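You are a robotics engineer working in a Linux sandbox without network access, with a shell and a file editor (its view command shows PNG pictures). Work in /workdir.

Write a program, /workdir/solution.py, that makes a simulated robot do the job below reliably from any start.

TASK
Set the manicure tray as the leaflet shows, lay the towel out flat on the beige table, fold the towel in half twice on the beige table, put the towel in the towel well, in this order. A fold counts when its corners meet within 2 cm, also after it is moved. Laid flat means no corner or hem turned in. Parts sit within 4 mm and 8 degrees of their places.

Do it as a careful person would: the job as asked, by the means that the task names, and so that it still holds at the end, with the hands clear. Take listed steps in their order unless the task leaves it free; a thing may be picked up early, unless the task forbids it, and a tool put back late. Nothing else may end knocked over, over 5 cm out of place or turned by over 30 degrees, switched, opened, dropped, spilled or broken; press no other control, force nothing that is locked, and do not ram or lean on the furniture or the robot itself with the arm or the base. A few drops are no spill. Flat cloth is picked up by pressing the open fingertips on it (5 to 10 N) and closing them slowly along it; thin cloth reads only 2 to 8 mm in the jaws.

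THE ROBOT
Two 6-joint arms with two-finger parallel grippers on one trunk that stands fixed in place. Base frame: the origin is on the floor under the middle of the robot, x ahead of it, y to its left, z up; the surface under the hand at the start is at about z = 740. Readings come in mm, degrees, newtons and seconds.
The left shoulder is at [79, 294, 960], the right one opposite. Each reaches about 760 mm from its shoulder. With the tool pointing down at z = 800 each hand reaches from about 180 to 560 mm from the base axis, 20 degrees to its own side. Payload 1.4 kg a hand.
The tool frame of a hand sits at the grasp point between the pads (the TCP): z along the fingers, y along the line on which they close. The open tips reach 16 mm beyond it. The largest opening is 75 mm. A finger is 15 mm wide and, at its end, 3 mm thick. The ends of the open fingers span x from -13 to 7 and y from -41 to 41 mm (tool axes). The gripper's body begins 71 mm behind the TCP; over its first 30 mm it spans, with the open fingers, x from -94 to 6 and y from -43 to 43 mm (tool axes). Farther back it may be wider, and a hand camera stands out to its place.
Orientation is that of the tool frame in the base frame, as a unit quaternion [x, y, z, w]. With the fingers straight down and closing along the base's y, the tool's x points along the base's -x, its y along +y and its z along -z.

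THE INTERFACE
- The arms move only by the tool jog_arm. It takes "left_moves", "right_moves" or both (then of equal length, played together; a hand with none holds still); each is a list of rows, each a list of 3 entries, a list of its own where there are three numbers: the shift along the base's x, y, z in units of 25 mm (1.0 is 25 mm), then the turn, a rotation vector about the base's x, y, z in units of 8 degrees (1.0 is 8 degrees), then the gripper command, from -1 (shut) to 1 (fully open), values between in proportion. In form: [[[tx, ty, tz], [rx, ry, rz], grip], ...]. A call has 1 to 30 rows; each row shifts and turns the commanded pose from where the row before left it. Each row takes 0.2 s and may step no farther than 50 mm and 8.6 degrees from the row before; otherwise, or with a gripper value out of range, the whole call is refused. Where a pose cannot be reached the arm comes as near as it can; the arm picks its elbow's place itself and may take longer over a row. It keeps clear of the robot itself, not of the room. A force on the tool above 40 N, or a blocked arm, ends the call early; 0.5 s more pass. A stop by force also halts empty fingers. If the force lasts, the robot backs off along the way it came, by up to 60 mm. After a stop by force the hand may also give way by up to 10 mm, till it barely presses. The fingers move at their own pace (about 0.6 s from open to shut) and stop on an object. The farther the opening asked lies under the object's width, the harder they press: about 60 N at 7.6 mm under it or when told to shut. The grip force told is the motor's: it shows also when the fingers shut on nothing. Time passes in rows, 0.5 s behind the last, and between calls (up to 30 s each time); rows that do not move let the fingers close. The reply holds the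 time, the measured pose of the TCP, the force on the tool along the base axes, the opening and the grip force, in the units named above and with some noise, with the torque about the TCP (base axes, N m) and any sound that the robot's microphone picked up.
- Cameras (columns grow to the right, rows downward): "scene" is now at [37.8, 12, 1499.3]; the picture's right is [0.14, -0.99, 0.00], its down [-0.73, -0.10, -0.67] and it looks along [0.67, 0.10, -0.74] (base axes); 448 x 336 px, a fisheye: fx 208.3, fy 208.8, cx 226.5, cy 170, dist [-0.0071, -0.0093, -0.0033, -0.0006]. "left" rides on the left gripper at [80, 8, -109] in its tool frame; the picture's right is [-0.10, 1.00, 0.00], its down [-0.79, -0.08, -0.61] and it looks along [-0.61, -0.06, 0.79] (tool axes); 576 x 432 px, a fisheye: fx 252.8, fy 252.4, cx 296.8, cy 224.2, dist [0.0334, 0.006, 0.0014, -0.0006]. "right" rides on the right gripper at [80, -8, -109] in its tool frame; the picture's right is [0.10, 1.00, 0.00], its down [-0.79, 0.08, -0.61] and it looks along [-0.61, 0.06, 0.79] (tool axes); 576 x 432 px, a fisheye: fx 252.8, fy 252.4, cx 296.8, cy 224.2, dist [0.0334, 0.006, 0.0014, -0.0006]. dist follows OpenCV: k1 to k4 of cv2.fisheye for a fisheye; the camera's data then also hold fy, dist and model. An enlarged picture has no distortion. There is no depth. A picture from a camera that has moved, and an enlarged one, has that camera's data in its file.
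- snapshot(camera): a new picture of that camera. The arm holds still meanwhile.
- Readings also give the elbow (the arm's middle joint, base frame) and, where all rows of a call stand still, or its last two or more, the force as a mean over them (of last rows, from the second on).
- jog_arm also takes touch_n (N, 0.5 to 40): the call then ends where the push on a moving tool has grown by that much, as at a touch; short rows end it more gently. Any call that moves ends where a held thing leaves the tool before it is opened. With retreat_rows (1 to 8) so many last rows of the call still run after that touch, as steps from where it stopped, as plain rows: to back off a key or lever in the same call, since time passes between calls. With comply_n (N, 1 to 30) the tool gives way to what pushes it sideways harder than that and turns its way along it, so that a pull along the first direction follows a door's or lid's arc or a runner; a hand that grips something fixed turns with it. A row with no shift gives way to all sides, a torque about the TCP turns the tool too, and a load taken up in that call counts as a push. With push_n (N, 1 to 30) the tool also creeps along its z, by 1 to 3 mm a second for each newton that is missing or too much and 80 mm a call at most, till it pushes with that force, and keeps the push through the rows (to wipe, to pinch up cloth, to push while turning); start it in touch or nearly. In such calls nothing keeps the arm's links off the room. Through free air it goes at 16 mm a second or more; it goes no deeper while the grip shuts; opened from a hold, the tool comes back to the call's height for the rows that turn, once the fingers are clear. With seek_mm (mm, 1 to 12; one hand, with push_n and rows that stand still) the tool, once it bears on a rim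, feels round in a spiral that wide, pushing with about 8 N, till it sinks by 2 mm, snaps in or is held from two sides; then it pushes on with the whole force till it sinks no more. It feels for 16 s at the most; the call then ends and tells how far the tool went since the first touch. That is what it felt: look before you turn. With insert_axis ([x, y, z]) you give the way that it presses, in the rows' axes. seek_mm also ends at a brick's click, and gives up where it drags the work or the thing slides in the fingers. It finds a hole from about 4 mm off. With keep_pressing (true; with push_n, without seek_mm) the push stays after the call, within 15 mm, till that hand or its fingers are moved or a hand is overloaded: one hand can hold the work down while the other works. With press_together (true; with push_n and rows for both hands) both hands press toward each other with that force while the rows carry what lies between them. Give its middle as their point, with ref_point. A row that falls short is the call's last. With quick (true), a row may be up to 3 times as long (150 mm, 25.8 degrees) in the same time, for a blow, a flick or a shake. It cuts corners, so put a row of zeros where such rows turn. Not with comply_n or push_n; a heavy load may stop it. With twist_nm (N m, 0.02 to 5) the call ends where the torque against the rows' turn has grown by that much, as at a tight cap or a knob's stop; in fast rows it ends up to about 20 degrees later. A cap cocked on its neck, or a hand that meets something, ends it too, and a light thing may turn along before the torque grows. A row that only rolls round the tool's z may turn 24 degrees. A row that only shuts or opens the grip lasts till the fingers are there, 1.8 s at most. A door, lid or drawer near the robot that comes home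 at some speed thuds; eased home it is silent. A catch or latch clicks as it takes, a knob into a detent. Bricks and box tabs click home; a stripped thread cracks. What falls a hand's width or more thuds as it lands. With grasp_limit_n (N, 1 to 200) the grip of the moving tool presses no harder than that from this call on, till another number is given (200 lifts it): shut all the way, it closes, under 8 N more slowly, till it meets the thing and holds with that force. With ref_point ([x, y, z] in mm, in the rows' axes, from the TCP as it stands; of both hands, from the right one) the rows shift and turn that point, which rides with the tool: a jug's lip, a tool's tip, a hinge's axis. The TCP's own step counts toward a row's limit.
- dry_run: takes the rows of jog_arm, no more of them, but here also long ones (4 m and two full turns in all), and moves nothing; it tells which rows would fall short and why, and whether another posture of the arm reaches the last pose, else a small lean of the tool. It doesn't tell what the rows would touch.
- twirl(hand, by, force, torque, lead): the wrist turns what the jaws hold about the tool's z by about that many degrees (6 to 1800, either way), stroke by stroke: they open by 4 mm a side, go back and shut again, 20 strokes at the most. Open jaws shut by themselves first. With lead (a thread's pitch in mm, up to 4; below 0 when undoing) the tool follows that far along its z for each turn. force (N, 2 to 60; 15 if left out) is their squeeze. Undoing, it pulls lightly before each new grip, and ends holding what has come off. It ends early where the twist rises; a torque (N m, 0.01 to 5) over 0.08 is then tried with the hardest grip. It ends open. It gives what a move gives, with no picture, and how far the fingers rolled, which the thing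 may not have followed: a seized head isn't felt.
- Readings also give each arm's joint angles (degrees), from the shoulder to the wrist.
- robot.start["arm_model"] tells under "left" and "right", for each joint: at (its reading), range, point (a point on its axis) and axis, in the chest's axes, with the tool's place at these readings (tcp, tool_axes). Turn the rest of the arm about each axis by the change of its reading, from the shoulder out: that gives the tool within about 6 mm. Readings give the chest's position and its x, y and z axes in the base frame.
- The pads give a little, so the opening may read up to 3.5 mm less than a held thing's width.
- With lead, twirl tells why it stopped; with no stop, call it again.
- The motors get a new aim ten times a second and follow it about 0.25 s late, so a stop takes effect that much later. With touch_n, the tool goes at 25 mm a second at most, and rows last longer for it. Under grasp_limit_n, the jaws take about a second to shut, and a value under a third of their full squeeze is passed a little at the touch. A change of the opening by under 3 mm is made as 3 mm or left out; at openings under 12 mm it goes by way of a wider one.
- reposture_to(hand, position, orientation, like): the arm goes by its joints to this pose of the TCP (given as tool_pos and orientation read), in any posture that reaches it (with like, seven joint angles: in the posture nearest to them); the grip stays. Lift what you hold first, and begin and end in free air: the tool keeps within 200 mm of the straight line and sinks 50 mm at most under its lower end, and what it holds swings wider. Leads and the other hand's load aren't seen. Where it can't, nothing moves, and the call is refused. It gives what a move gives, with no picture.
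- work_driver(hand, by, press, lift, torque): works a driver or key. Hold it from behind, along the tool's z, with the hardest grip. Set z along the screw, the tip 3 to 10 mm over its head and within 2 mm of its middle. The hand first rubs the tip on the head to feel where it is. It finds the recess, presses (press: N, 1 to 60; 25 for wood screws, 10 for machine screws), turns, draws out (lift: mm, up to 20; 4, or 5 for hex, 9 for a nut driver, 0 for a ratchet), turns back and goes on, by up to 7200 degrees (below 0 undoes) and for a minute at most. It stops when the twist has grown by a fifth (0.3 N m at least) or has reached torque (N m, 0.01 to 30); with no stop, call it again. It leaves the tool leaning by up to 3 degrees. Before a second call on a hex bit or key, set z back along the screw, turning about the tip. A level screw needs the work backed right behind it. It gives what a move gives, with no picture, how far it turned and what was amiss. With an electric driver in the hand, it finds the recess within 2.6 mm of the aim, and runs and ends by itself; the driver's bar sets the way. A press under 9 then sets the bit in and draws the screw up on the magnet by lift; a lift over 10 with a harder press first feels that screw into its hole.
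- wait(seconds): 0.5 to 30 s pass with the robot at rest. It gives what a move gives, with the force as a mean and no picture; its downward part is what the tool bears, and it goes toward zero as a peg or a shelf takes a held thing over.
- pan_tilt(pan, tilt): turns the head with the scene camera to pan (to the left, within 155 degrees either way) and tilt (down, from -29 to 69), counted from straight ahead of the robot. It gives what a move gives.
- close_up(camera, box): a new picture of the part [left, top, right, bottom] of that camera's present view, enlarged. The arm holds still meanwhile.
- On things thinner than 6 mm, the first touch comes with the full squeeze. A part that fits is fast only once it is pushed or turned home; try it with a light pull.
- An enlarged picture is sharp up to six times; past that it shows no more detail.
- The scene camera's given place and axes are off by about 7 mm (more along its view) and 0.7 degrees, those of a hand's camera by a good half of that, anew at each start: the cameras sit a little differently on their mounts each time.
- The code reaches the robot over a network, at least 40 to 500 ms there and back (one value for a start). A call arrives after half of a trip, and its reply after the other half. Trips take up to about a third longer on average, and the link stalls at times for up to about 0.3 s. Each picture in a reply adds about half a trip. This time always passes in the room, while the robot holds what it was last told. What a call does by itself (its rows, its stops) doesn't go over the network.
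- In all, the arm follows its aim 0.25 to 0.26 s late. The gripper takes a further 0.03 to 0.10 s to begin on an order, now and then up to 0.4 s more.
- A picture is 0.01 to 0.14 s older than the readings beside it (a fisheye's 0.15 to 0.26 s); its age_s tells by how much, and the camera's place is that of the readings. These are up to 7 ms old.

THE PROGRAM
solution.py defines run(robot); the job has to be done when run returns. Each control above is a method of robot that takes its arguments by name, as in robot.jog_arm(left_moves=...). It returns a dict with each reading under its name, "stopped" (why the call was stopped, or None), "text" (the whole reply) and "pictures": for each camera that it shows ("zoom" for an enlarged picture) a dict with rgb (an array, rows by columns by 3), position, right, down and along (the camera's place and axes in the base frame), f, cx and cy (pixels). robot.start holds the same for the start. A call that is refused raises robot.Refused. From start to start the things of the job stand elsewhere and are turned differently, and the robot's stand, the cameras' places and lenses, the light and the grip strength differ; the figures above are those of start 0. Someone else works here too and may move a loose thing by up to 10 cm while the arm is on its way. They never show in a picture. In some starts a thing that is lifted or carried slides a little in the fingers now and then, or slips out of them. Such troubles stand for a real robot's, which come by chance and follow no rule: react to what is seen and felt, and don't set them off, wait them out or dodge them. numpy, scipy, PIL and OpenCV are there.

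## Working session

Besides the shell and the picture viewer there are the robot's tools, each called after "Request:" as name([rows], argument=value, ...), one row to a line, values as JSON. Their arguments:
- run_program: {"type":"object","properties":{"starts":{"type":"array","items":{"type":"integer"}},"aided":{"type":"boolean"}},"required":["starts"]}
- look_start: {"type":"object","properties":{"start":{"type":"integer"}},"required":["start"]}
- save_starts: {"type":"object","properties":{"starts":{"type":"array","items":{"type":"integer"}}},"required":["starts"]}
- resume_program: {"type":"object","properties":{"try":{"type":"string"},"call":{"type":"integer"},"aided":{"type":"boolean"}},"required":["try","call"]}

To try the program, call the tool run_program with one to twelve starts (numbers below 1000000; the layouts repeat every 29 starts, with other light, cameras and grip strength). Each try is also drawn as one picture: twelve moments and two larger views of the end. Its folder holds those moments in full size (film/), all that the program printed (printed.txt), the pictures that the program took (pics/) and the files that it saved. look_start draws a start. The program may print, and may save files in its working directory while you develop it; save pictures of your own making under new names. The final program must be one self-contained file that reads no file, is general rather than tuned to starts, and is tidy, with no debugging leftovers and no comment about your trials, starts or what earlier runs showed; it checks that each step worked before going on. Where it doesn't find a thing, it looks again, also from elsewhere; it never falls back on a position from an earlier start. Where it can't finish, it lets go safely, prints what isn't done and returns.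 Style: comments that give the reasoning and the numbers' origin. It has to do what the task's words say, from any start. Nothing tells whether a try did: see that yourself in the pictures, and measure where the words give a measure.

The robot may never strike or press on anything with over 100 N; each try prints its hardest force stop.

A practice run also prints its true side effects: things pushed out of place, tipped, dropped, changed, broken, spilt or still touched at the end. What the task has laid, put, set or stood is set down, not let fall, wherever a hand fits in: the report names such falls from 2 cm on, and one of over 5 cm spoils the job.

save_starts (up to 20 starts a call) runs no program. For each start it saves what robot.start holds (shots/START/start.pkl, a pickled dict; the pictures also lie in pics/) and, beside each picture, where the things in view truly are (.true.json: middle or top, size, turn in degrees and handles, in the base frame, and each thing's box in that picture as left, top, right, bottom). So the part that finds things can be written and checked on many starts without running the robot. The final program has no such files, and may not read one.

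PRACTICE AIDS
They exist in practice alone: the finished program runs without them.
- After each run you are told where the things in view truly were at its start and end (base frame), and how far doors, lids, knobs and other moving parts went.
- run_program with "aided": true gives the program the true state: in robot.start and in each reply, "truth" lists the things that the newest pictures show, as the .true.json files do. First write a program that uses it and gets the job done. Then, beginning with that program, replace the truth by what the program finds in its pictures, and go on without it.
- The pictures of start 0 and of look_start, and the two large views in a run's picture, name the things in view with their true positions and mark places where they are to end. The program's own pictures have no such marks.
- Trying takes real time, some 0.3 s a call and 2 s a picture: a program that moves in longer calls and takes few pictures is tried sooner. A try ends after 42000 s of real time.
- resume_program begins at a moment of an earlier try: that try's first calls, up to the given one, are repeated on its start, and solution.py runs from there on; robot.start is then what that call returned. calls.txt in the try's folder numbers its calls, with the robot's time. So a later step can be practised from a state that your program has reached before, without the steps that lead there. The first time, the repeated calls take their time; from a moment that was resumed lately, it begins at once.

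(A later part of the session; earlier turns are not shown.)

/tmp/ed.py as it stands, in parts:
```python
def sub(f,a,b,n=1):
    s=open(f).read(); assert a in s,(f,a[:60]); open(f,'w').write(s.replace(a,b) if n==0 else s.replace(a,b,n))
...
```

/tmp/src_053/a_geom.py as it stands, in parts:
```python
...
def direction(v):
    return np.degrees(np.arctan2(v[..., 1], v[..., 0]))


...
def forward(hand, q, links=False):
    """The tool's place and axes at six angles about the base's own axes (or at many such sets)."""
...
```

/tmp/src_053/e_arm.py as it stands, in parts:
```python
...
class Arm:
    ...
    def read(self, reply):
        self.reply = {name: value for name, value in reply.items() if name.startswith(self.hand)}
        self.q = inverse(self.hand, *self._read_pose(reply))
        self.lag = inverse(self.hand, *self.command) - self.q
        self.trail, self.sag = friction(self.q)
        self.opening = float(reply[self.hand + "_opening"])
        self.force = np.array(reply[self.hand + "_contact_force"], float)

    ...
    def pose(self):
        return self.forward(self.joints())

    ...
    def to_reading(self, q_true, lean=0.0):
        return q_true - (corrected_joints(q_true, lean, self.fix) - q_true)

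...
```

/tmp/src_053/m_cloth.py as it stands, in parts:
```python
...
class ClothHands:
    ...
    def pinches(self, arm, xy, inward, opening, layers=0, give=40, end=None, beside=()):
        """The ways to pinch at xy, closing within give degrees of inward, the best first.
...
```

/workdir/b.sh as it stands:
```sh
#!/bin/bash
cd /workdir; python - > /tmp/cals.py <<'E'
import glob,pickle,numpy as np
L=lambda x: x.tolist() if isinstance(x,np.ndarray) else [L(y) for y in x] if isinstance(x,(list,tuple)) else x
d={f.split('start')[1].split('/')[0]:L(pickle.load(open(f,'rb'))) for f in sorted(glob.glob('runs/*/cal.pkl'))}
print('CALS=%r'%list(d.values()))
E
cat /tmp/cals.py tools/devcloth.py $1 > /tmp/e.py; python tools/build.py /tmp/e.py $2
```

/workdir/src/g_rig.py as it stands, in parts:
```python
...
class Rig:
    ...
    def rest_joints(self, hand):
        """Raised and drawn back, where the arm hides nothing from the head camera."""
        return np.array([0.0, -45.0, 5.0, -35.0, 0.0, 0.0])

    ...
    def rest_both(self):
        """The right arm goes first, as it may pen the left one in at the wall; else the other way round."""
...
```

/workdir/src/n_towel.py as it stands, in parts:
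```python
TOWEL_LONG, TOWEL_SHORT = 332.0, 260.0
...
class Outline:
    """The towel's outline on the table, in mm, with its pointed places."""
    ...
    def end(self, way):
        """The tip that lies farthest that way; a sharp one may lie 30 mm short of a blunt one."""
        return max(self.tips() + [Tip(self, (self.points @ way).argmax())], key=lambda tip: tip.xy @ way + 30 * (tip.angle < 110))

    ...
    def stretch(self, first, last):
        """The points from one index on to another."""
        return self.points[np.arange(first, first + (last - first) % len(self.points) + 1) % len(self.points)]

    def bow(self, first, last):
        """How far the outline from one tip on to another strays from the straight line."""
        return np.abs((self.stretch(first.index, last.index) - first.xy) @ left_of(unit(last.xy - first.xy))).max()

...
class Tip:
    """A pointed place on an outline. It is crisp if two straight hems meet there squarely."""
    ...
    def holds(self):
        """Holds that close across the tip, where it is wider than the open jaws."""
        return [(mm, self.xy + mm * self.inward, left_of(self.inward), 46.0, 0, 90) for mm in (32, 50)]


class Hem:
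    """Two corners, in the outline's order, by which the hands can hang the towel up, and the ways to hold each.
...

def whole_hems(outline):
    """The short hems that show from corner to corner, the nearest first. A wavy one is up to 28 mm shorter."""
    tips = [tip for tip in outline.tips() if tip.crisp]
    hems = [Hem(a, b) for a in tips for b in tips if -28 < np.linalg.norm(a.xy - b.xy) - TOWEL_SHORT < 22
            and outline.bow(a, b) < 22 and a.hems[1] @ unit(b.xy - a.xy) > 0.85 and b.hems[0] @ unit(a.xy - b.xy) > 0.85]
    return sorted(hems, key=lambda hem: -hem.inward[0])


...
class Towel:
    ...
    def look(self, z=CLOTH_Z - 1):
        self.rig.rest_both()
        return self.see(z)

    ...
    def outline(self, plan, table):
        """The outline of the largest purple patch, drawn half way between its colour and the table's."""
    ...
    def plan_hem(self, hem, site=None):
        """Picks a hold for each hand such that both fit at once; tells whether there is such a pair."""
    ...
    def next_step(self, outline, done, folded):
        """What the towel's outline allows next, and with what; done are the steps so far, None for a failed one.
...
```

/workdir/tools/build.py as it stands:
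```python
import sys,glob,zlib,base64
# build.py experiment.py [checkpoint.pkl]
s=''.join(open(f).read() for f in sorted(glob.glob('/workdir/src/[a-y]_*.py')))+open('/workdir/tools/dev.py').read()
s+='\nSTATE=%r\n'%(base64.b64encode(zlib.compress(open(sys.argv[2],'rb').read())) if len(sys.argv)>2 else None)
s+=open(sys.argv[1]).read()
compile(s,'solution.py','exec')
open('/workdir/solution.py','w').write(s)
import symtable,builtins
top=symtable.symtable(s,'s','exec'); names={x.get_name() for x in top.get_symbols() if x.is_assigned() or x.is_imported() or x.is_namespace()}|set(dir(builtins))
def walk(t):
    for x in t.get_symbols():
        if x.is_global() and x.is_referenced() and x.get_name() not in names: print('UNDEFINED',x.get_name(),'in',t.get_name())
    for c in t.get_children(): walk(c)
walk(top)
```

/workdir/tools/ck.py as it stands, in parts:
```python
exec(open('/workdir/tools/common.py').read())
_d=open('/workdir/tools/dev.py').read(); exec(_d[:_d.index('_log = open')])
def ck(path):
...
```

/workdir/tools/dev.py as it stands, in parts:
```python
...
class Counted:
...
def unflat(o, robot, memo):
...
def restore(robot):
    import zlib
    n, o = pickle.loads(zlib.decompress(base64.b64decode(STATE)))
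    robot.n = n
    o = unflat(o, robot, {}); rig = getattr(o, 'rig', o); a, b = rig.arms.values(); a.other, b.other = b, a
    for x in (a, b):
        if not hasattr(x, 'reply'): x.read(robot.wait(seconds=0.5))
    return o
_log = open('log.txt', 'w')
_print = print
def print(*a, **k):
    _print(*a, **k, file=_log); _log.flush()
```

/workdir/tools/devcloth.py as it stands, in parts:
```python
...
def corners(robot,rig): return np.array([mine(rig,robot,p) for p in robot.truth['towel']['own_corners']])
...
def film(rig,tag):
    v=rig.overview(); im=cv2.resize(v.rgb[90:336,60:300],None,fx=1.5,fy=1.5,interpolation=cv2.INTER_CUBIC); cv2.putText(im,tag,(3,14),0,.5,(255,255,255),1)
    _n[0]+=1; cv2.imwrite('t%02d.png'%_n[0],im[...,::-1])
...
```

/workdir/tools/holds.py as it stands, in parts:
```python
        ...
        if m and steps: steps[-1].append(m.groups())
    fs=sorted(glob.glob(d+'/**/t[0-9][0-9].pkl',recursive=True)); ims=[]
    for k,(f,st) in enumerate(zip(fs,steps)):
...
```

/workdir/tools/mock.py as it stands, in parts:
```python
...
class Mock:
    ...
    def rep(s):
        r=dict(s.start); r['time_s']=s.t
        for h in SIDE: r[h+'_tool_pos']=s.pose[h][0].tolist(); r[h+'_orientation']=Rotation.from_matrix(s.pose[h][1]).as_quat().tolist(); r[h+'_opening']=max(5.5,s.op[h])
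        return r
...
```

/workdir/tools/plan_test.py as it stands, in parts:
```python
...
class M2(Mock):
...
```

View /workdir/v/m.png

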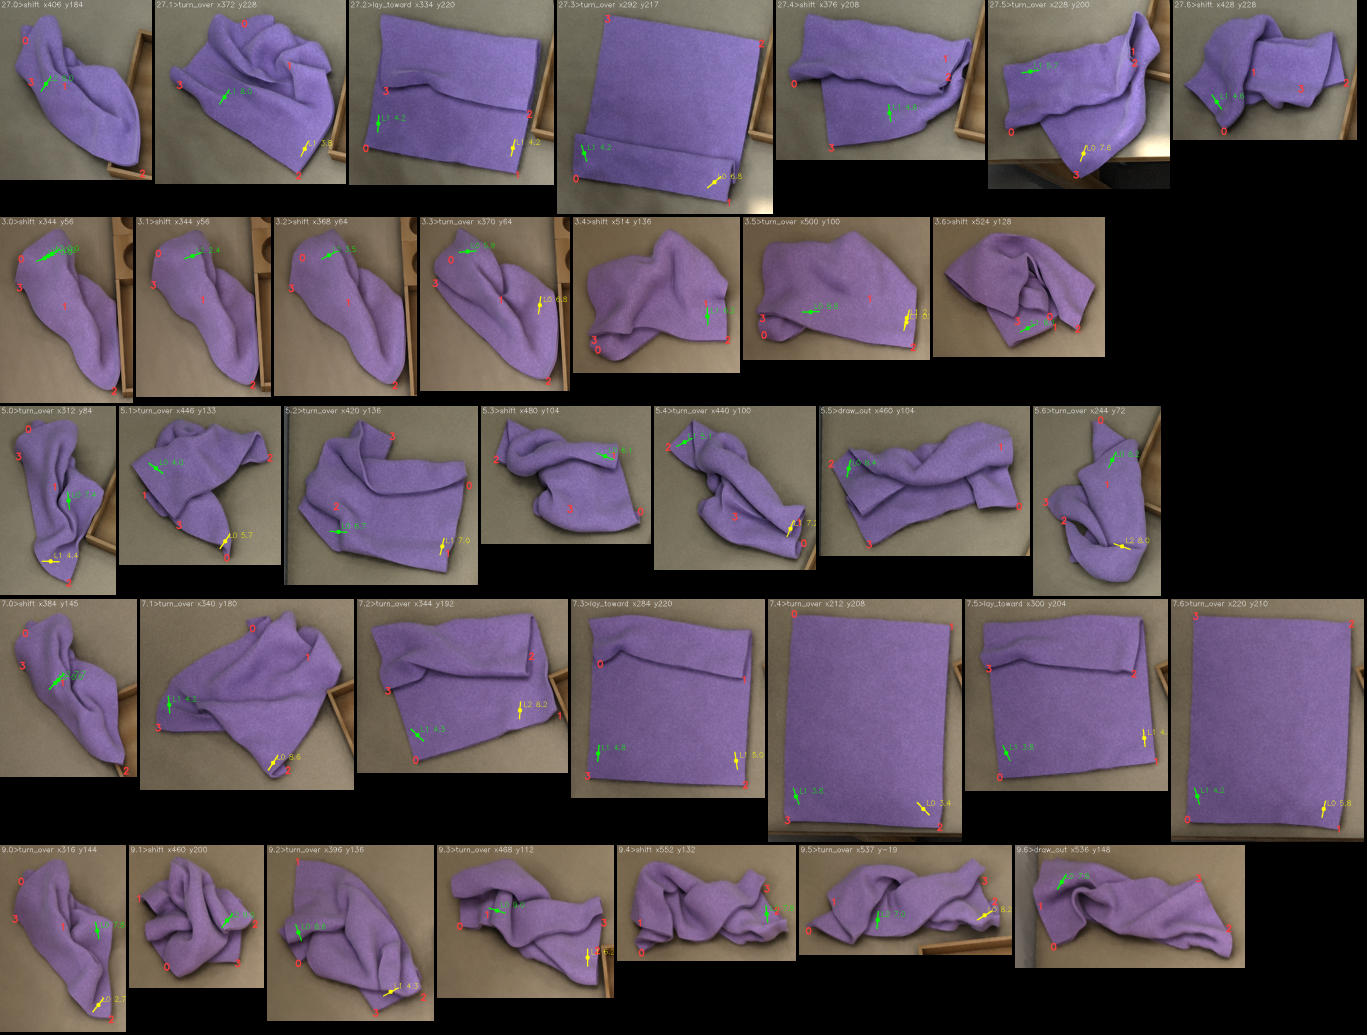

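```bash
cd /workdir && for n in $(seq 0 28); do f=$(ls runs/0[2-5]*_start$n/t01.pkl 2>/dev/null | tail -1); echo -n "$n:${f:5:3} "; done; echo; sed -n 1,60p tools/mock.py; cat /tmp/ed.py
```

```text
0:045 1: 2:054 3:054 4:054 5:054 6: 7:054 8: 9:054 10: 11:054 12:054 13: 14:054 15: 16:045 17: 18: 19:045 20: 21:054 22: 23: 24: 25:054 26:045 27:054 28: 
# kinematic stand-in for smoke tests: python tools/mock.py START
import sys,os,pickle,runpy,numpy as np
exec(open('/workdir/tools/common.py').read())
class Mock:
    class Refused(Exception): pass
    def __init__(s,n):
        s.start=pickle.load(open(f'/workdir/shots/{n}/start.pkl','rb')); s.start['truth']=list(truth(n).values()); s.t=0
        s.pose={h:(np.array(s.start[h+'_tool_pos']),Rotation.from_quat(s.start[h+'_orientation']).as_matrix()) for h in SIDE}; s.op={h:75. for h in SIDE}
    def rep(s):
        r=dict(s.start); r['time_s']=s.t
        for h in SIDE: r[h+'_tool_pos']=s.pose[h][0].tolist(); r[h+'_orientation']=Rotation.from_matrix(s.pose[h][1]).as_quat().tolist(); r[h+'_opening']=max(5.5,s.op[h])
        return r
    def jog_arm(s,**k):
        for h in SIDE:
            rows=k.get(h+'_moves') or []; assert len(rows)<=30
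            for t,w,g in rows:
                assert np.linalg.norm(t)<=2 and np.linalg.norm(w)*8<=8.6 and -1<=g<=1
                p,R=s.pose[h]; s.pose[h]=(p+25*np.array(t),rot(np.radians(8*np.array(w)))@R); s.op[h]=(g+1)*37.5
        s.t+=.5+.2*max(len(k.get(h+'_moves') or []) for h in SIDE); return s.rep()
    def snapshot(s,camera): return dict(pictures={camera:s.start['pictures'][camera]})
    def close_up(s,camera,box):
        pic=s.start['pictures'][camera]; v=View(pic); m=[(box[0]+box[2])/2,(box[1]+box[3])/2]; z=v.rays(np.array(m)); x=unit(np.cross(v.R[:,1],z)); y=np.cross(z,x)
        f=224/math.tan((box[2]-box[0])/2/v.f[0]); u,w=np.meshgrid(np.arange(448)-223.5,np.arange(448)-223.5)
        rgb=cv2.remap(v.rgb,v.project(v.p+u[...,None]*x+w[...,None]*y+f*z).astype(np.float32),None,cv2.INTER_CUBIC)
        return dict(pictures={'zoom':dict(rgb=rgb,position=v.p,right=x,down=y,along=z,f=f,cx=223.5,cy=223.5)})
    def __getattr__(s,n): return lambda **k: s.rep()
os.makedirs('/tmp/mock',exist_ok=True); os.chdir('/tmp/mock')
try: runpy.run_path('/workdir/solution.py')['run'](Mock(int(sys.argv[1])))
finally: print(open('log.txt').read()[-int(os.environ.get('N',2500)):])
def sub(f,a,b,n=1):
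    s=open(f).read(); assert a in s,(f,a[:60]); open(f,'w').write(s.replace(a,b) if n==0 else s.replace(a,b,n))
def cut(f,a,b,new):
    s=open(f).read(); i=s.index(a); j=s.index(b,i) if b else len(s); open(f,'w').write(s[:i]+new+s[j:])
```

```bash
cd /workdir && cat tools/common.py | head -30; cat > /tmp/t9.py <<'E'
# first looks: tips, bows of both sides
__name__='x'
exec(open('/workdir/tools/plan_test.py').read())
import glob
for n in range(29):
    fs=sorted(glob.glob('/workdir/runs/0[2-9][0-9]_start%d/t01.pkl'%n))
    for f in fs[-2:]:
        d=pickle.load(open(f,'rb')); o=Outline(d[2]); c=d[3]; tip=o.end(np.array([-1.,0])); out=[]
        for sense in (1,-1):
            on=(tip.index+sense*np.arange(len(o.points)//2))%len(o.points); k=on[(np.linalg.norm(o.points[on]-tip.xy,axis=1)>195).argmax()]
            a,b=(tip,Tip(o,k))[::sense]; out.append('%.0f'%o.bow(a,b))
        print(n,f[14:17],tip.xy.round(),'off',(tip.xy-c[2,:2]).round(),'z',c[2,2].round(),'angle %.0f'%tip.angle,tip.crisp,'bows R,L',out,'dir %.0f'%direction(o.points[k]-tip.xy),'c3 %.0f'%np.linalg.norm(c[3]-c[2]))
E
python /tmp/t9.py
```

```text
import sys,pickle,json,glob,os
for f in sorted(glob.glob('/workdir/src/[a-y]_*.py')): exec(compile(open(f).read(),f,'exec'))
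np.set_printoptions(precision=2,suppress=True,linewidth=170)
from PIL import Image
def loadpic(png):
    d=json.load(open(png[:-4]+'.json')); d['rgb']=np.array(Image.open(png).convert('RGB')); return d
def save(name,img): Image.fromarray(np.ascontiguousarray(img).astype(np.uint8)).save('/workdir/v/'+name+'.png')
def truth(s):
    th={}
    for c in ['scene','left','right']:
        for t in json.load(open(f'/workdir/shots/{s%29}/pics/000_{c}.true.json'))['things']: th[t['name']]=t
    return th
def montage(ims,nc):
    h=max(i.shape[0] for i in ims); w=max(i.shape[1] for i in ims)
    W=np.zeros((h*((len(ims)+nc-1)//nc),w*nc,3),np.uint8)
    for k,i in enumerate(ims): W[h*(k//nc):h*(k//nc)+i.shape[0],w*(k%nc):w*(k%nc)+i.shape[1]]=i if i.ndim==3 else i[...,None]
    return W
def asview(d):
    if 'position' in d: return View(d)
    v=object.__new__(View); v.__dict__.update(d); return v
def overlay(im,view,thing,col=(0,255,0)):
    for x,y in view.project(thing.edges(view.p)[0]): cv2.circle(im,(int(x*16),int(y*16)),10,col,-1,cv2.LINE_AA,4)
    return im
def crop(im,view,thing,size=380,border=14):
    b=box_around(view,thing.corners(),border,30); return cv2.resize(im[max(b[1],0):b[3],max(b[0],0):b[2]],(size,size),interpolation=cv2.INTER_CUBIC)
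NAMES=dict(cleanser='cleanser bottle',lotion='hand lotion bottle',file='salon file',block='shine block',jar='cuticle cream jar',cup='soaking cup',pusher='cuticle pusher',pot='dappen pot')
0 044 [258. 174.] off [1. 1.] z 750.0 angle 84 True bows R,L ['47', '31'] dir 33 c3 237
0 045 [258. 174.] off [1. 1.] z 750.0 angle 85 True bows R,L ['47', '31'] dir 33 c3 237
2 053 [193. 195.] off [5. 2.] z 755.0 angle 79 True bows R,L ['44', '26'] dir 12 c3 230
2 054 [192. 195.] off [3. 3.] z 755.0 angle 79 True bows R,L ['44', '25'] dir 12 c3 230
3 053 [342.  72.] off [3. 9.] z 764.0 angle 72 False bows R,L ['47', '13'] dir 41 c3 230
3 054 [342.  72.] off [ 3. 10.] z 764.0 angle 72 False bows R,L ['47', '12'] dir 41 c3 230
4 053 [284. 164.] off [1. 1.] z 743.0 angle 82 True bows R,L ['38', '32'] dir 35 c3 223
4 054 [284. 165.] off [1. 1.] z 743.0 angle 82 True bows R,L ['38', '32'] dir 34 c3 223
5 053 [307. 137.] off [1. 1.] z 743.0 angle 77 True bows R,L ['50', '33'] dir 21 c3 223
5 054 [306. 136.] off [ 1. -0.] z 743.0 angle 77 True bows R,L ['54', '33'] dir 21 c3 223
7 053 [378. 147.] off [11.  8.] z 766.0 angle 64 False bows R,L ['46', '20'] dir 48 c3 243
7 054 [378. 146.] off [10.  7.] z 767.0 angle 66 False bows R,L ['45', '21'] dir 48 c3 242
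9 053 [313. 162.] off [ 3. 19.] z 748.0 angle 63 False bows R,L ['50', '12'] dir 40 c3 228
9 054 [312. 154.] off [ 3. 11.] z 748.0 angle 59 False bows R,L ['47', '16'] dir 42 c3 228
11 053 [255. 220.] off [4. 2.] z 748.0 angle 89 True bows R,L ['44', '31'] dir 35 c3 244
11 054 [255. 221.] off [4. 2.] z 748.0 angle 88 True bows R,L ['44', '31'] dir 35 c3 244
12 053 [296. 169.] off [1. 2.] z 748.0 angle 82 True bows R,L ['44', '30'] dir 37 c3 232
12 054 [296. 169.] off [1. 2.] z 748.0 angle 82 True bows R,L ['43', '30'] dir 37 c3 232
14 045 [188. 170.] off [1. 2.] z 749.0 angle 79 True bows R,L ['47', '25'] dir 41 c3 231
14 054 [187. 170.] off [4. 5.] z 749.0 angle 79 True bows R,L ['46', '24'] dir 41 c3 231
16 044 [219. 318.] off [4. 3.] z 751.0 angle 84 True bows R,L ['35', '36'] dir 16 c3 233
16 045 [219. 317.] off [4. 2.] z 751.0 angle 84 True bows R,L ['35', '37'] dir 16 c3 233
19 044 [301. 269.] off [3. 3.] z 758.0 angle 90 True bows R,L ['49', '27'] dir 30 c3 240
19 045 [301. 269.] off [3. 3.] z 758.0 angle 90 True bows R,L ['49', '27'] dir 30 c3 240
21 053 [296. 302.] off [3. 2.] z 750.0 angle 79 True bows R,L ['44', '34'] dir 22 c3 232
21 054 [296. 303.] off [4. 3.] z 750.0 angle 79 True bows R,L ['44', '33'] dir 22 c3 232
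25 053 [362. 206.] off [5. 2.] z 747.0 angle 86 True bows R,L ['46', '31'] dir 30 c3 240
25 054 [362. 206.] off [4. 1.] z 747.0 angle 86 True bows R,L ['46', '31'] dir 30 c3 240
26 044 [258. 154.] off [2. 2.] z 753.0 angle 87 True bows R,L ['49', '30'] dir 31 c3 239
26 045 [258. 153.] off [2. 1.] z 753.0 angle 87 True bows R,L ['48', '31'] dir 31 c3 239
27 053 [403. 201.] off [12. 27.] z 777.0 angle 91 False bows R,L ['58', '24'] dir 51 c3 239
27 054 [397. 201.] off [ 8. 16.] z 758.0 angle 77 False bows R,L ['52', '24'] dir 49 c3 235
```

```bash
cd /workdir && cp -r src /tmp/src_054 && cat > tools/replay.py <<'E'
# rig and outline of a recorded look, on an ideal robot
__name__='x'
exec(open('/workdir/tools/plan_test.py').read())
_dev=open('/workdir/tools/dev.py').read(); exec(_dev[:_dev.index('_log = open')])
import glob
def at_look(batch,n,k):
    d=f'/workdir/runs/{batch}_start{n}'; cks=sorted((f for f in glob.glob(d+'/ck_[0-9]*.pkl')),key=lambda f:int(f.split('ck_')[1][:-4]))
    m=M2(n%29); rig=unflat(pickle.load(open(cks[k],'rb'))[1],m,{}); a,b=rig.arms.values(); a.other,b.other=b,a
    for h,a in rig.arms.items(): m.pose[h]=a.command=forward(h,a.to_reading(rig.rest_joints(h))); a.read(m.rep())
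    t=pickle.load(open(sorted(glob.glob(d+'/t[0-9][0-9].pkl'))[k],'rb'))
    return m,rig,Outline(t[2]),t[3]
E
python - <<'E'
exec(open('/tmp/ed.py').read())
f='/workdir/src/n_towel.py'
sub(f,'''def whole_hems(outline):''','''def begun_hem(outline, length):
    """The hem that runs to the left from a heap's nearest corner, followed for so many mm.

    It may be turned under there, so two layers are taken."""
    corner = outline.end(np.array([-1.0, 0.0]))
    before = np.linalg.norm(outline.stretch(corner.index + 1, corner.index)[::-1] - corner.xy, axis=1)
    end = Tip(outline, (corner.index - (before > length).argmax()) % len(before))
    hem = Hem(end, corner)
    hem.ends[int(hem.sense > 0)] = [(TOWEL_SHORT - 1.06 * length, end.xy + 27 * hem.inward, hem.inward, 56.0, 2, 30)]
    return hem


def whole_hems(outline):''')
E
cat > /tmp/t10.py <<'E'
exec(open('/workdir/tools/replay.py').read())
for n in map(int,sys.argv[1:]):
    m,rig,o,c=at_look('054',n,0); T=Towel(rig); out=[]
    for L in (195,170,145):
        h=begun_hem(o,L); ok=T.plan_hem(h)
        r=[len(T.hands.pinches(T.right,*x[1:])) for x in h.ends[0]]; l=[len(T.hands.pinches(T.left,*x[1:])) for x in h.ends[1]]
        out.append((L,ok and (h.holds[T.right][3],round(h.across[T.right])),r,l))
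    print(n,'front %d side %d'%(rig.front,rig.side),h.sense,*out,flush=True)
E
python /tmp/t10.py 2 3 4 5 7 9 11 12 14 21 25 27
```

```text
2 front 184 side 435 1 (195, (0, 35), [0, 0, 1, 26, 32], [72]) (170, (0, 35), [0, 0, 1, 25, 34], [74]) (145, (0, 35), [0, 0, 1, 25, 32], [68])
3 front 274 side 464 1 (195, (0, 22), [17, 17], [83]) (170, (0, 22), [18, 17], [85]) (145, (0, 22), [18, 17], [88])
4 front 202 side 526 1 (195, (0, 35), [6, 7], [63]) (170, (1, 30), [7, 3, 6, 4, 5], [64]) (145, False, [4, 6], [61])
5 front 202 side 420 1 (195, (0, 22), [72, 71], [59]) (170, (0, 22), [74, 74], [66]) (145, (0, 22), [76, 75], [69])
7 front 202 side 521 1 (195, False, [0, 0], [67]) (170, False, [0, 0], [73]) (145, False, [0, 0], [77])
9 front 258 side 466 1 (195, (0, 22), [52, 49], [77]) (170, (0, 22), [54, 48], [82]) (145, (0, 22), [54, 47], [86])
11 front 208 side 531 1 (195, (1, 15), [18, 17, 17, 28, 25], [70]) (170, (1, 15), [18, 17, 17, 24, 24], [73]) (145, (1, 15), [18, 17, 17, 23, 24], [79])
12 front 194 side 475 1 (195, (1, 15), [21, 19, 13, 31, 25], [67]) (170, (1, 15), [21, 19, 13, 30, 25], [68]) (145, (0, 22), [31, 26], [69])
14 front 180 side 487 1 (195, (0, 22), [0, 0, 0, 10, 28], [82]) (170, (0, 22), [0, 0, 0, 9, 25], [75]) (145, (0, 35), [0, 0, 0, 9, 25], [68])
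21 front 196 side 534 1 (195, (0, 22), [4, 2], [58]) (170, (0, 22), [3, 2], [61]) (145, False, [3, 2], [64])
25 front 268 side 472 1 (195, (1, 15), [19, 14, 11, 22, 18], [56]) (170, (1, 15), [19, 14, 11, 22, 18], [64]) (145, (1, 15), [19, 14, 11, 22, 19], [69])
27 front 250 side 582 1 (195, False, [0, 0], [60]) (170, False, [0, 0], [65]) (145, False, [0, 0], [71])
```

```bash
cd /workdir && python tools/holds.py v/m.png 235 054 5 21 11 2 4 14
```

```text
(no output)
```

View /workdir/v/m.png

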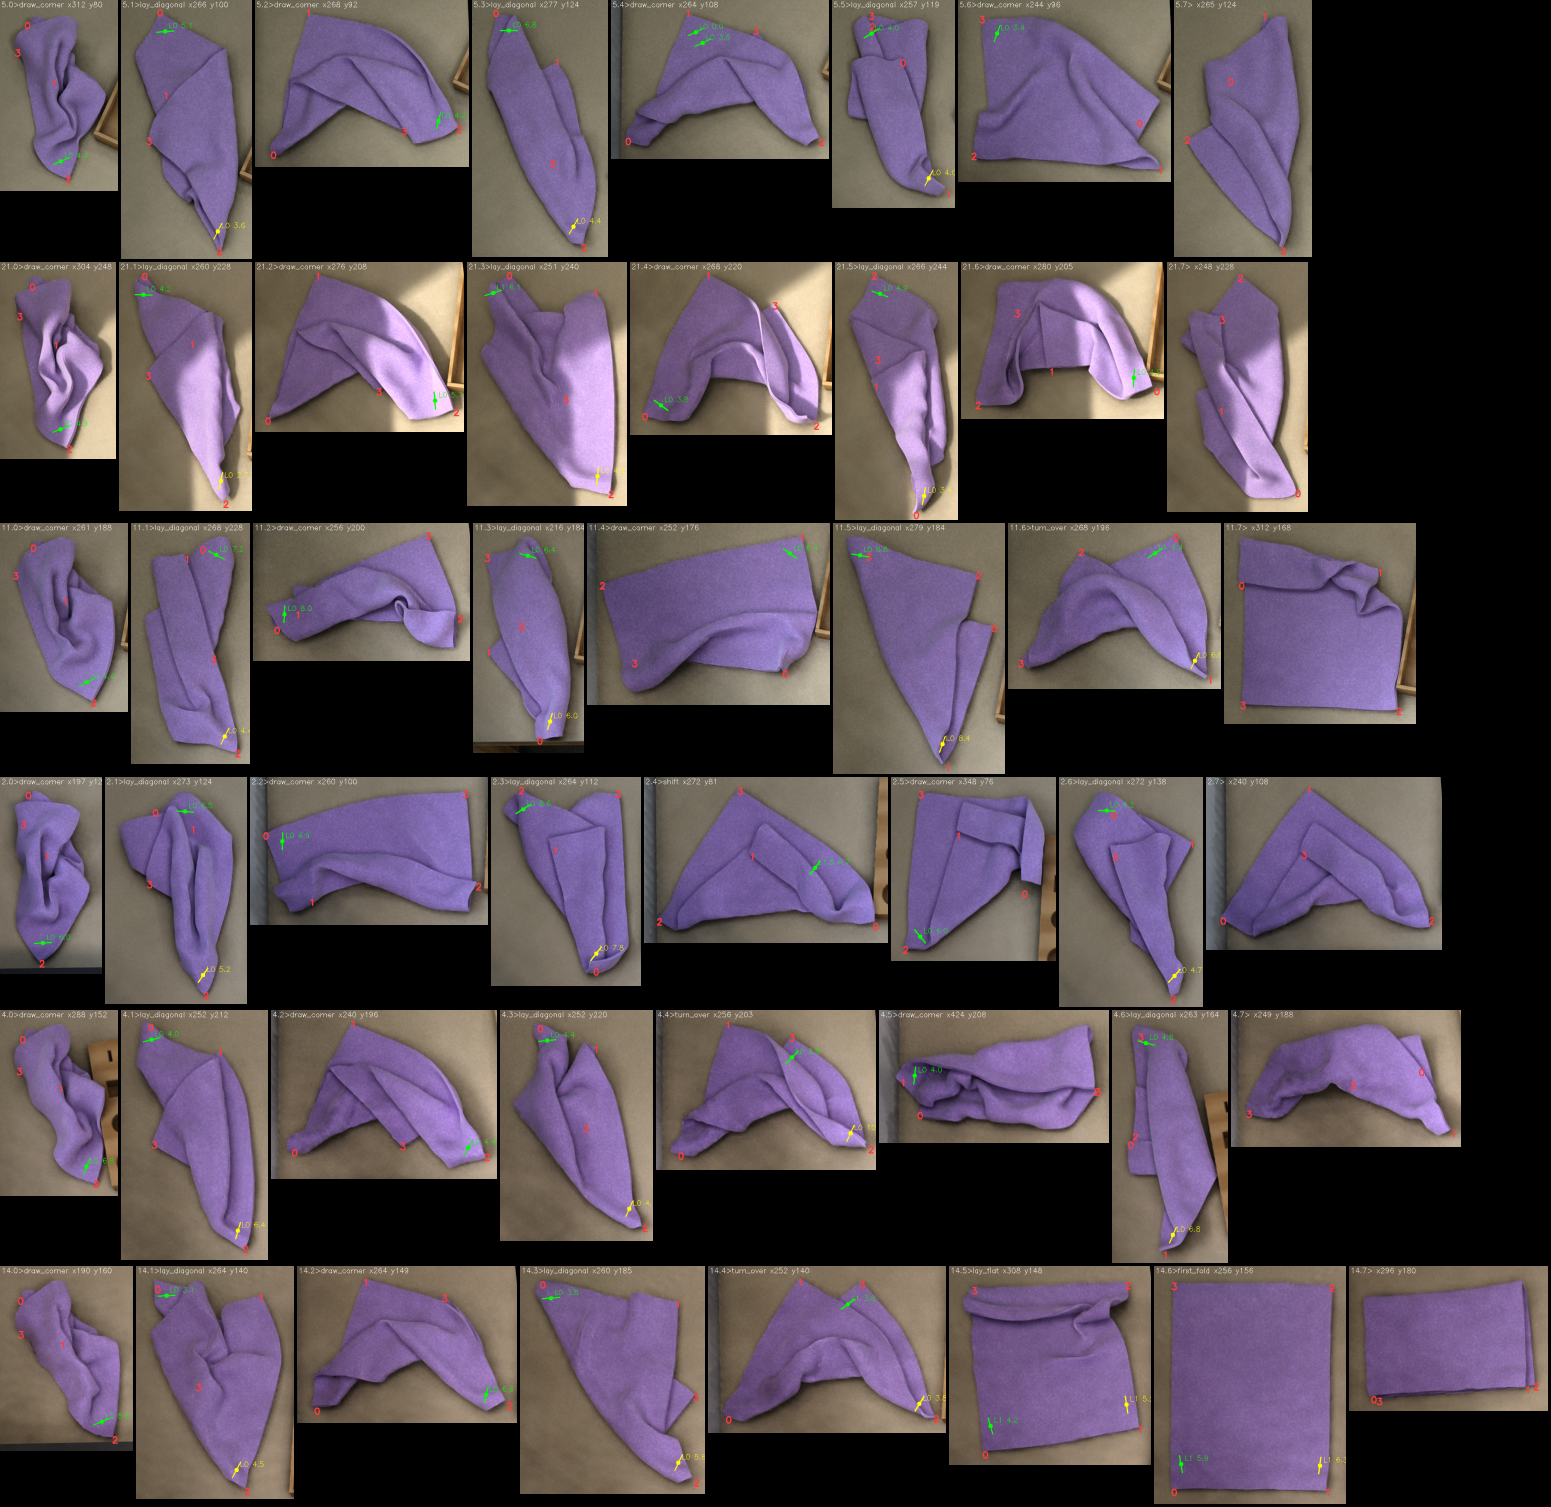

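```bash
cd /workdir && python tools/holds.py v/m.png 235 054 25 12 27 3 7 9; grep -E "^site|pinch|STOP|Towel:| call " runs/054_start25/log.txt | cut -c1-190 | head -14;  grep -E "^site|pinch|STOP|Towel:| call " runs/054_start12/log.txt | cut -c1-190 | sed -n '1p;10,16p'
```

```text
site [290. 136.] 0 fold -1 [300. 160.] 0 268.0 472.0
None call 30 t 44 [[615, 302, 744], [528, 252, 743], [357, 204, 747], [570, 314, 763]] open 0.29 top 808.0 sides [ 99 177 240  50] area 267 rect [290. 129.]
 pinch left [393.  213.8] L 0 op 46.0 cost 0 yaw 15 tilt 0 -> 4.3
draw_corner call 47 t 93 [[603, 289, 744], [569, 206, 743], [295, 167, 743], [483, 304, 746]] open 0.42 top 785.0 sides [ 88 277 232 120] area 377 rect [361. 166.]
 pinch left [622.6 266.1] L 0 op 46.0 cost 12 yaw -4 tilt 30 -> 5.0
 pinch right [329.6 175.2] L 0 op 46.0 cost 23 yaw 56 tilt 38 -> 3.7
lay_diagonal call 79 t 181 [[388, 461, 743], [407, 425, 751], [350, 118, 748], [466, 137, 743]] open 0.47 top 790.0 sides [ 41 312 117 332] area 388 rect [175. 342.]
 pinch left [383.8 432.8] L 0 op 46.0 cost 21 yaw -97 tilt 30 -> 23.2
draw_corner call 99 t 234 [[442, 85, 766], [296, 174, 745], [412, 26, 768], [500, 34, 767]] open 0.35 top 792.0 sides [172 189  88  77] area 306 rect [266. 177.]
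 pinch left [370.5 134.6] L 0 op 46.0 cost 4 yaw 85 tilt 0 -> 6.2
draw_corner call 118 t 295 [[417, 289, 746], [420, 258, 748], [485, 110, 743], [456, 245, 758]] open 0.26 top 791.0 sides [ 31 161 139  59] area 216 rect [160. 185.]
 pinch left [508.  164.7] L 0 op 46.0 cost 0 yaw 17 tilt 0 -> 7.6
draw_corner call 136 t 340 [[514, 259, 743], [581, 236, 743], [400, 218, 766], [340, 184, 762]] open 0.35 top 794.0 sides [ 70 183  69 191] area 289 rect [309. 142.]
 pinch left [553.5 241.5] L 0 op 46.0 cost 5 yaw 6 tilt 20 -> 6.2
site [260. 160.] 0 fold -1 [360. 168.] 0 194.0 475.0
 pinch left [552.8 266.9] L 0 op 46.0 cost 12 yaw -8 tilt 20 -> 6.1
 pinch right [311.6 213. ] L 0 op 46.0 cost 28 yaw 52 tilt 44 -> 3.8
lay_diagonal call 144 t 304 [[328, 108, 743], [382, 204, 743], [284, 454, 755], [352, 298, 746]] open 0.43 top 780.0 sides [110 268 170 191] area 378 rect [206. 332.]
 pinch left [304.8 435.8] L 0 op 46.0 cost 21 yaw -58 tilt 30 -> 6.6
draw_corner call 163 t 355 [[542, 77, 743], [375, 190, 743], [230, 223, 743], [434, 222, 744]] open 0.42 top 804.0 sides [201 148 204 180] area 359 rect [321. 154.]
 pinch left [516.5  97.6] L 0 op 46.0 cost 18 yaw -54 tilt 30 -> 4.2
 pinch right [247.5 195.4] L 0 op 46.0 cost 170 yaw 76 tilt 49 -> 5.0
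```

View /workdir/v/m.png

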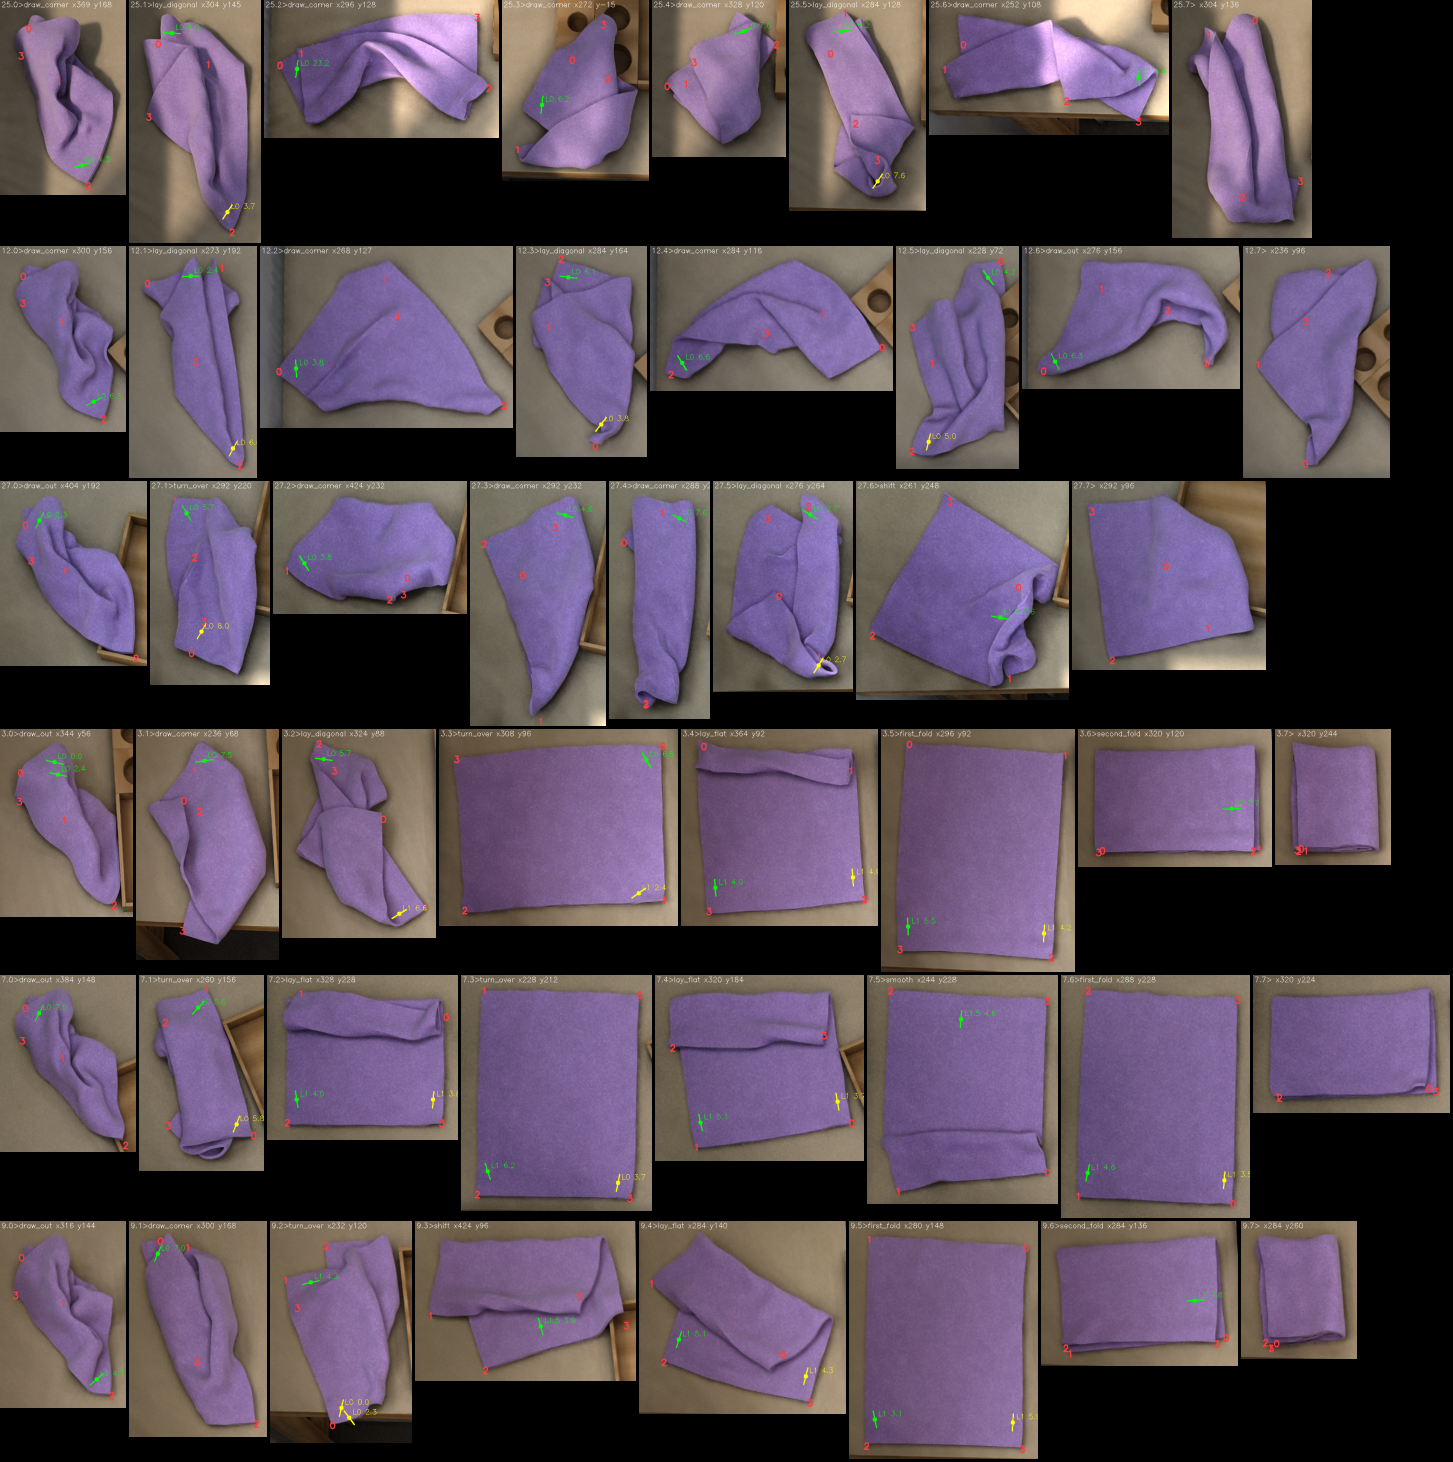

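```bash
cd /workdir && ls runs/054_start25/film runs/054_start12/film; sed -n 79,100p runs/054_start25/calls.txt | cut -c1-220; cat > /tmp/t11.py <<'E'
exec(open('/workdir/tools/replay.py').read())
for n,k in ((25,2),(12,4)):
    m,rig,o,c=at_look('054',n,k); T=Towel(rig); T.still_there=lambda:None
    step,args=T.next_step(o,[T.draw_corner,T.lay_diagonal],False); print(step.__name__,args)
    pc=T.hands.plan_carry
    def spy(*a):
        j=pc(*a); arm=T.left; p,R=arm.forward(np.array(j[arm])); h=p+R@T.hands.held[arm].hold
        for i in range(0,len(h),3): print('  ',h[i].round(),R[i,:,2].round(2),'%.0f'%direction(R[i,:,1]))
        return j
    T.hands.plan_carry=spy; step(*args)
E
python /tmp/t11.py
```

```text
runs/054_start12/film:
00_0s.png
01_31s.png
02_47s.png
03_86s.png
04_117s.png
05_155s.png
06_218s.png
07_246s.png
08_333s.png
09_428s.png
10_459s.png
11_499s.png

runs/054_start25/film:
00_0s.png
01_35s.png
02_50s.png
03_88s.png
04_125s.png
05_153s.png
06_206s.png
07_251s.png
08_322s.png
09_416s.png
10_435s.png
11_478s.png
79 182.4 s close_up
80 186.8 s dry_run
81 191.0 s jog_arm
82 195.0 s jog_arm
83 195.2 s snapshot
84 197.1 s jog_arm
85 198.2 s jog_arm
86 199.4 s jog_arm
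87 205.1 s jog_arm
88 206.0 s dry_run
89 210.7 s jog_arm
90 214.8 s jog_arm
91 216.3 s dry_run
92 220.5 s jog_arm
93 224.5 s jog_arm
94 227.7 s jog_arm
95 228.0 s dry_run
96 233.6 s jog_arm
97 234.6 s reposture_to
98 234.9 s snapshot
99 235.4 s close_up
100 245.7 s dry_run
draw_corner ((array([383.8, 432.8]), array([ 1. , -0.3]), 46.0, 0, 90),)
   [379. 416. 731.] [ 0.   0.4 -0.9] -7
   [380. 415. 788.] [ 0.1  0.5 -0.9] -7
   [403. 406. 861.] [ 0.1  0.6 -0.8] -7
   [424. 397. 927.] [ 0.1  0.6 -0.8] -6
   [443. 389. 988.] [ 0.4  0.5 -0.8] -4
   [ 466.  379. 1061.] [ 0.6  0.5 -0.6] -9
   [ 522.  356. 1098.] [ 0.6  0.5 -0.6] -15
   [ 589.  328. 1123.] [ 0.7  0.5 -0.6] -19
   [ 656.  300. 1148.] [ 0.8  0.4 -0.3] -30
   [ 690.  286. 1160.] [ 0.9  0.4 -0.2] -38
   [ 693.  277. 1153.] [ 0.9  0.4 -0.2] -39
   [ 662.  269. 1123.] [ 0.8  0.4 -0.4] -31
   [ 621.  259. 1082.] [ 0.7  0.4 -0.6] -26
   [ 580.  249. 1041.] [ 0.6  0.4 -0.7] -25
   [ 538.  239. 1000.] [ 0.5  0.4 -0.8] -25
   [497. 228. 960.] [ 0.3  0.5 -0.8] -15
   [455. 218. 919.] [ 0.3  0.5 -0.8] -13
   [414. 208. 878.] [ 0.3  0.5 -0.8] -13
   [372. 198. 837.] [ 0.3  0.5 -0.8] -13
   [343. 187. 788.] [ 0.3  0.5 -0.8] -13
   [330. 181. 762.] [ 0.3  0.5 -0.8] -13
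draw_corner ((array([304.8, 435.8]), array([0.9, 0.5]), 46.0, 0, 90),)
   [315. 430. 736.] [-0.2  0.4 -0.9] 31
   [316. 430. 792.] [-0.   0.5 -0.9] 27
   [335. 423. 845.] [ 0.   0.7 -0.7] 24
   [360. 414. 916.] [ 0.2  0.8 -0.6] 21
   [386. 405. 988.] [ 0.4  0.8 -0.4] 18
   [ 411.  397. 1059.] [ 0.5  0.8 -0.4] 15
   [ 468.  377. 1096.] [ 0.6  0.8 -0.4] 11
   [ 537.  353. 1119.] [ 0.6  0.7 -0.4] 6
   [ 606.  329. 1142.] [ 0.6  0.7 -0.4] 3
   [ 655.  312. 1158.] [ 0.7  0.7 -0.2] 1
   [ 660.  304. 1153.] [ 0.7  0.7 -0.2] -1
   [ 629.  296. 1122.] [ 0.7  0.6 -0.3] -1
   [ 587.  285. 1080.] [ 0.6  0.6 -0.5] -2
   [ 545.  275. 1039.] [ 0.5  0.6 -0.6] -3
   [503. 264. 997.] [ 0.5  0.6 -0.6] -5
   [462. 253. 956.] [ 0.5  0.6 -0.6] -7
   [420. 242. 914.] [ 0.6  0.6 -0.6] -9
   [378. 231. 872.] [ 0.6  0.5 -0.6] -12
   [342. 222. 837.] [ 0.5  0.3 -0.8] 1
   [313. 211. 788.] [ 0.5  0.3 -0.8] -0
   [300. 205. 762.] [ 0.5  0.2 -0.8] -2
```

View /workdir/runs/054_start25/film/06_206s.png

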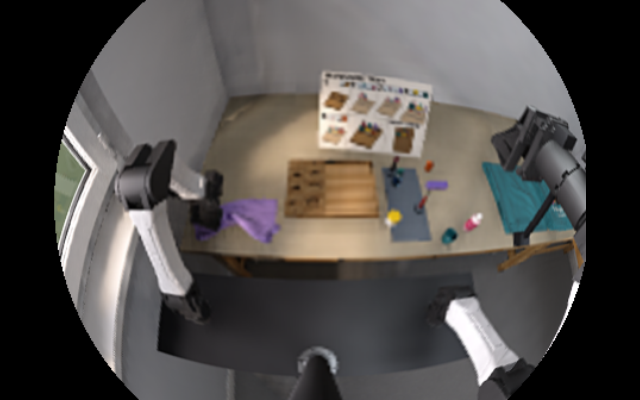

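```bash
cd /workdir && cat > exp27.py <<'E'
def run(robot):
    robot=Counted(robot); rig=restore(robot); T=Towel(rig); o=T.look()
    step,args=T.next_step(o,[T.draw_corner,T.lay_diagonal],False); print(step.__name__,args)
    global drive
    d=drive
    def drive(plans,**k):
        d(plans,**k)
        if T.hands.held and T.left.opening<35 or getattr(T,'was',0):
            T.was=1
            for i in range(5 if T.left.pose()[0][2]>1100 and T.hands.held else 1):
                film(rig,'%.1f'%robot.t); print('t %.1f'%robot.t,T.left.pose()[0].round(),T.left.opening,corners(robot,rig).round().astype(int).tolist())
    step(*args); rig.rest_both()
E
./b.sh exp27.py runs/054_start25/ck_79.pkl; ls runs/054_start25/ck*
```

```text
runs/054_start25/ck_118.pkl
runs/054_start25/ck_136.pkl
runs/054_start25/ck_172.pkl
runs/054_start25/ck_190.pkl
runs/054_start25/ck_30.pkl
runs/054_start25/ck_47.pkl
runs/054_start25/ck_79.pkl
runs/054_start25/ck_99.pkl
```

Request:
resume_program(try="054_start25", call=79, aided=true)

```text
start 25: the program ran to its end; ended at 239 s after 28 calls; force stops 0; side effects: none; picture: runs/055_start25/film.png
truly, at the start (base frame, mm): manicure tray middle [508.0, -10.0, 752.0], turned -1.0 degrees; hand lotion bottle middle [351.0, -535.0, 789.0], turned 96.0 degrees; cleanser bottle middle [530.0, -276.0, 790.0], turned 29.0 degrees; shine block middle [528.0, -445.0, 752.0], turned 0.0 degrees; salon file middle [573.0, -265.0, 805.0], turned -90.0 degrees; soaking cup middle [312.0, -436.0, 761.0], turned -35.0 degrees; cuticle cream jar middle [379.0, -240.0, 770.0], turned 88.0 degrees; dappen pot middle [612.0, -430.0, 758.0], turned -22.0 degrees; cuticle pusher middle [425.0, -345.0, 806.0], turned -90.0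 degrees; towel middle [517.0, 248.0, 763.0], its own corners [[613.0, 309.0, 744.0], [527.0, 258.0, 743.0], [357.0, 207.0, 747.0], [568.0, 321.0, 763.0]], 29% lying open; beige table top [678.0, -440.0, 740.0], turned -90.0 degrees; towel well top [507.0, -72.0, 746.0], turned -1.0 degrees; manicure board middle [460.0, -305.0, 754.0], turned -90.0 degrees
truly, at the end (base frame, mm): manicure tray middle [511.0, -43.0, 752.0], turned 0.0 degrees; hand lotion bottle middle [351.0, -535.0, 789.0], turned 96.0 degrees; cleanser bottle middle [530.0, -276.0, 790.0], turned 29.0 degrees; shine block middle [528.0, -445.0, 752.0], turned 0.0 degrees; salon file middle [573.0, -265.0, 805.0], turned -90.0 degrees; soaking cup middle [312.0, -436.0, 761.0], turned -35.0 degrees; cuticle cream jar middle [379.0, -240.0, 770.0], turned 88.0 degrees; dappen pot middle [612.0, -430.0, 758.0], turned -22.0 degrees; cuticle pusher middle [425.0, -345.0, 806.0], turned -90.0 degrees; towel middle [415.0, 217.0, 752.0], its own corners [[313.0, 218.0, 791.0], [328.0, 187.0, 770.0], [570.0, 259.0, 746.0], [554.0, 339.0, 743.0]], 45% lying open; beige table top [678.0, -440.0, 740.0], turned -90.0 degrees; towel well top [511.0, -105.0, 746.0], turned 0.0 degrees
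```

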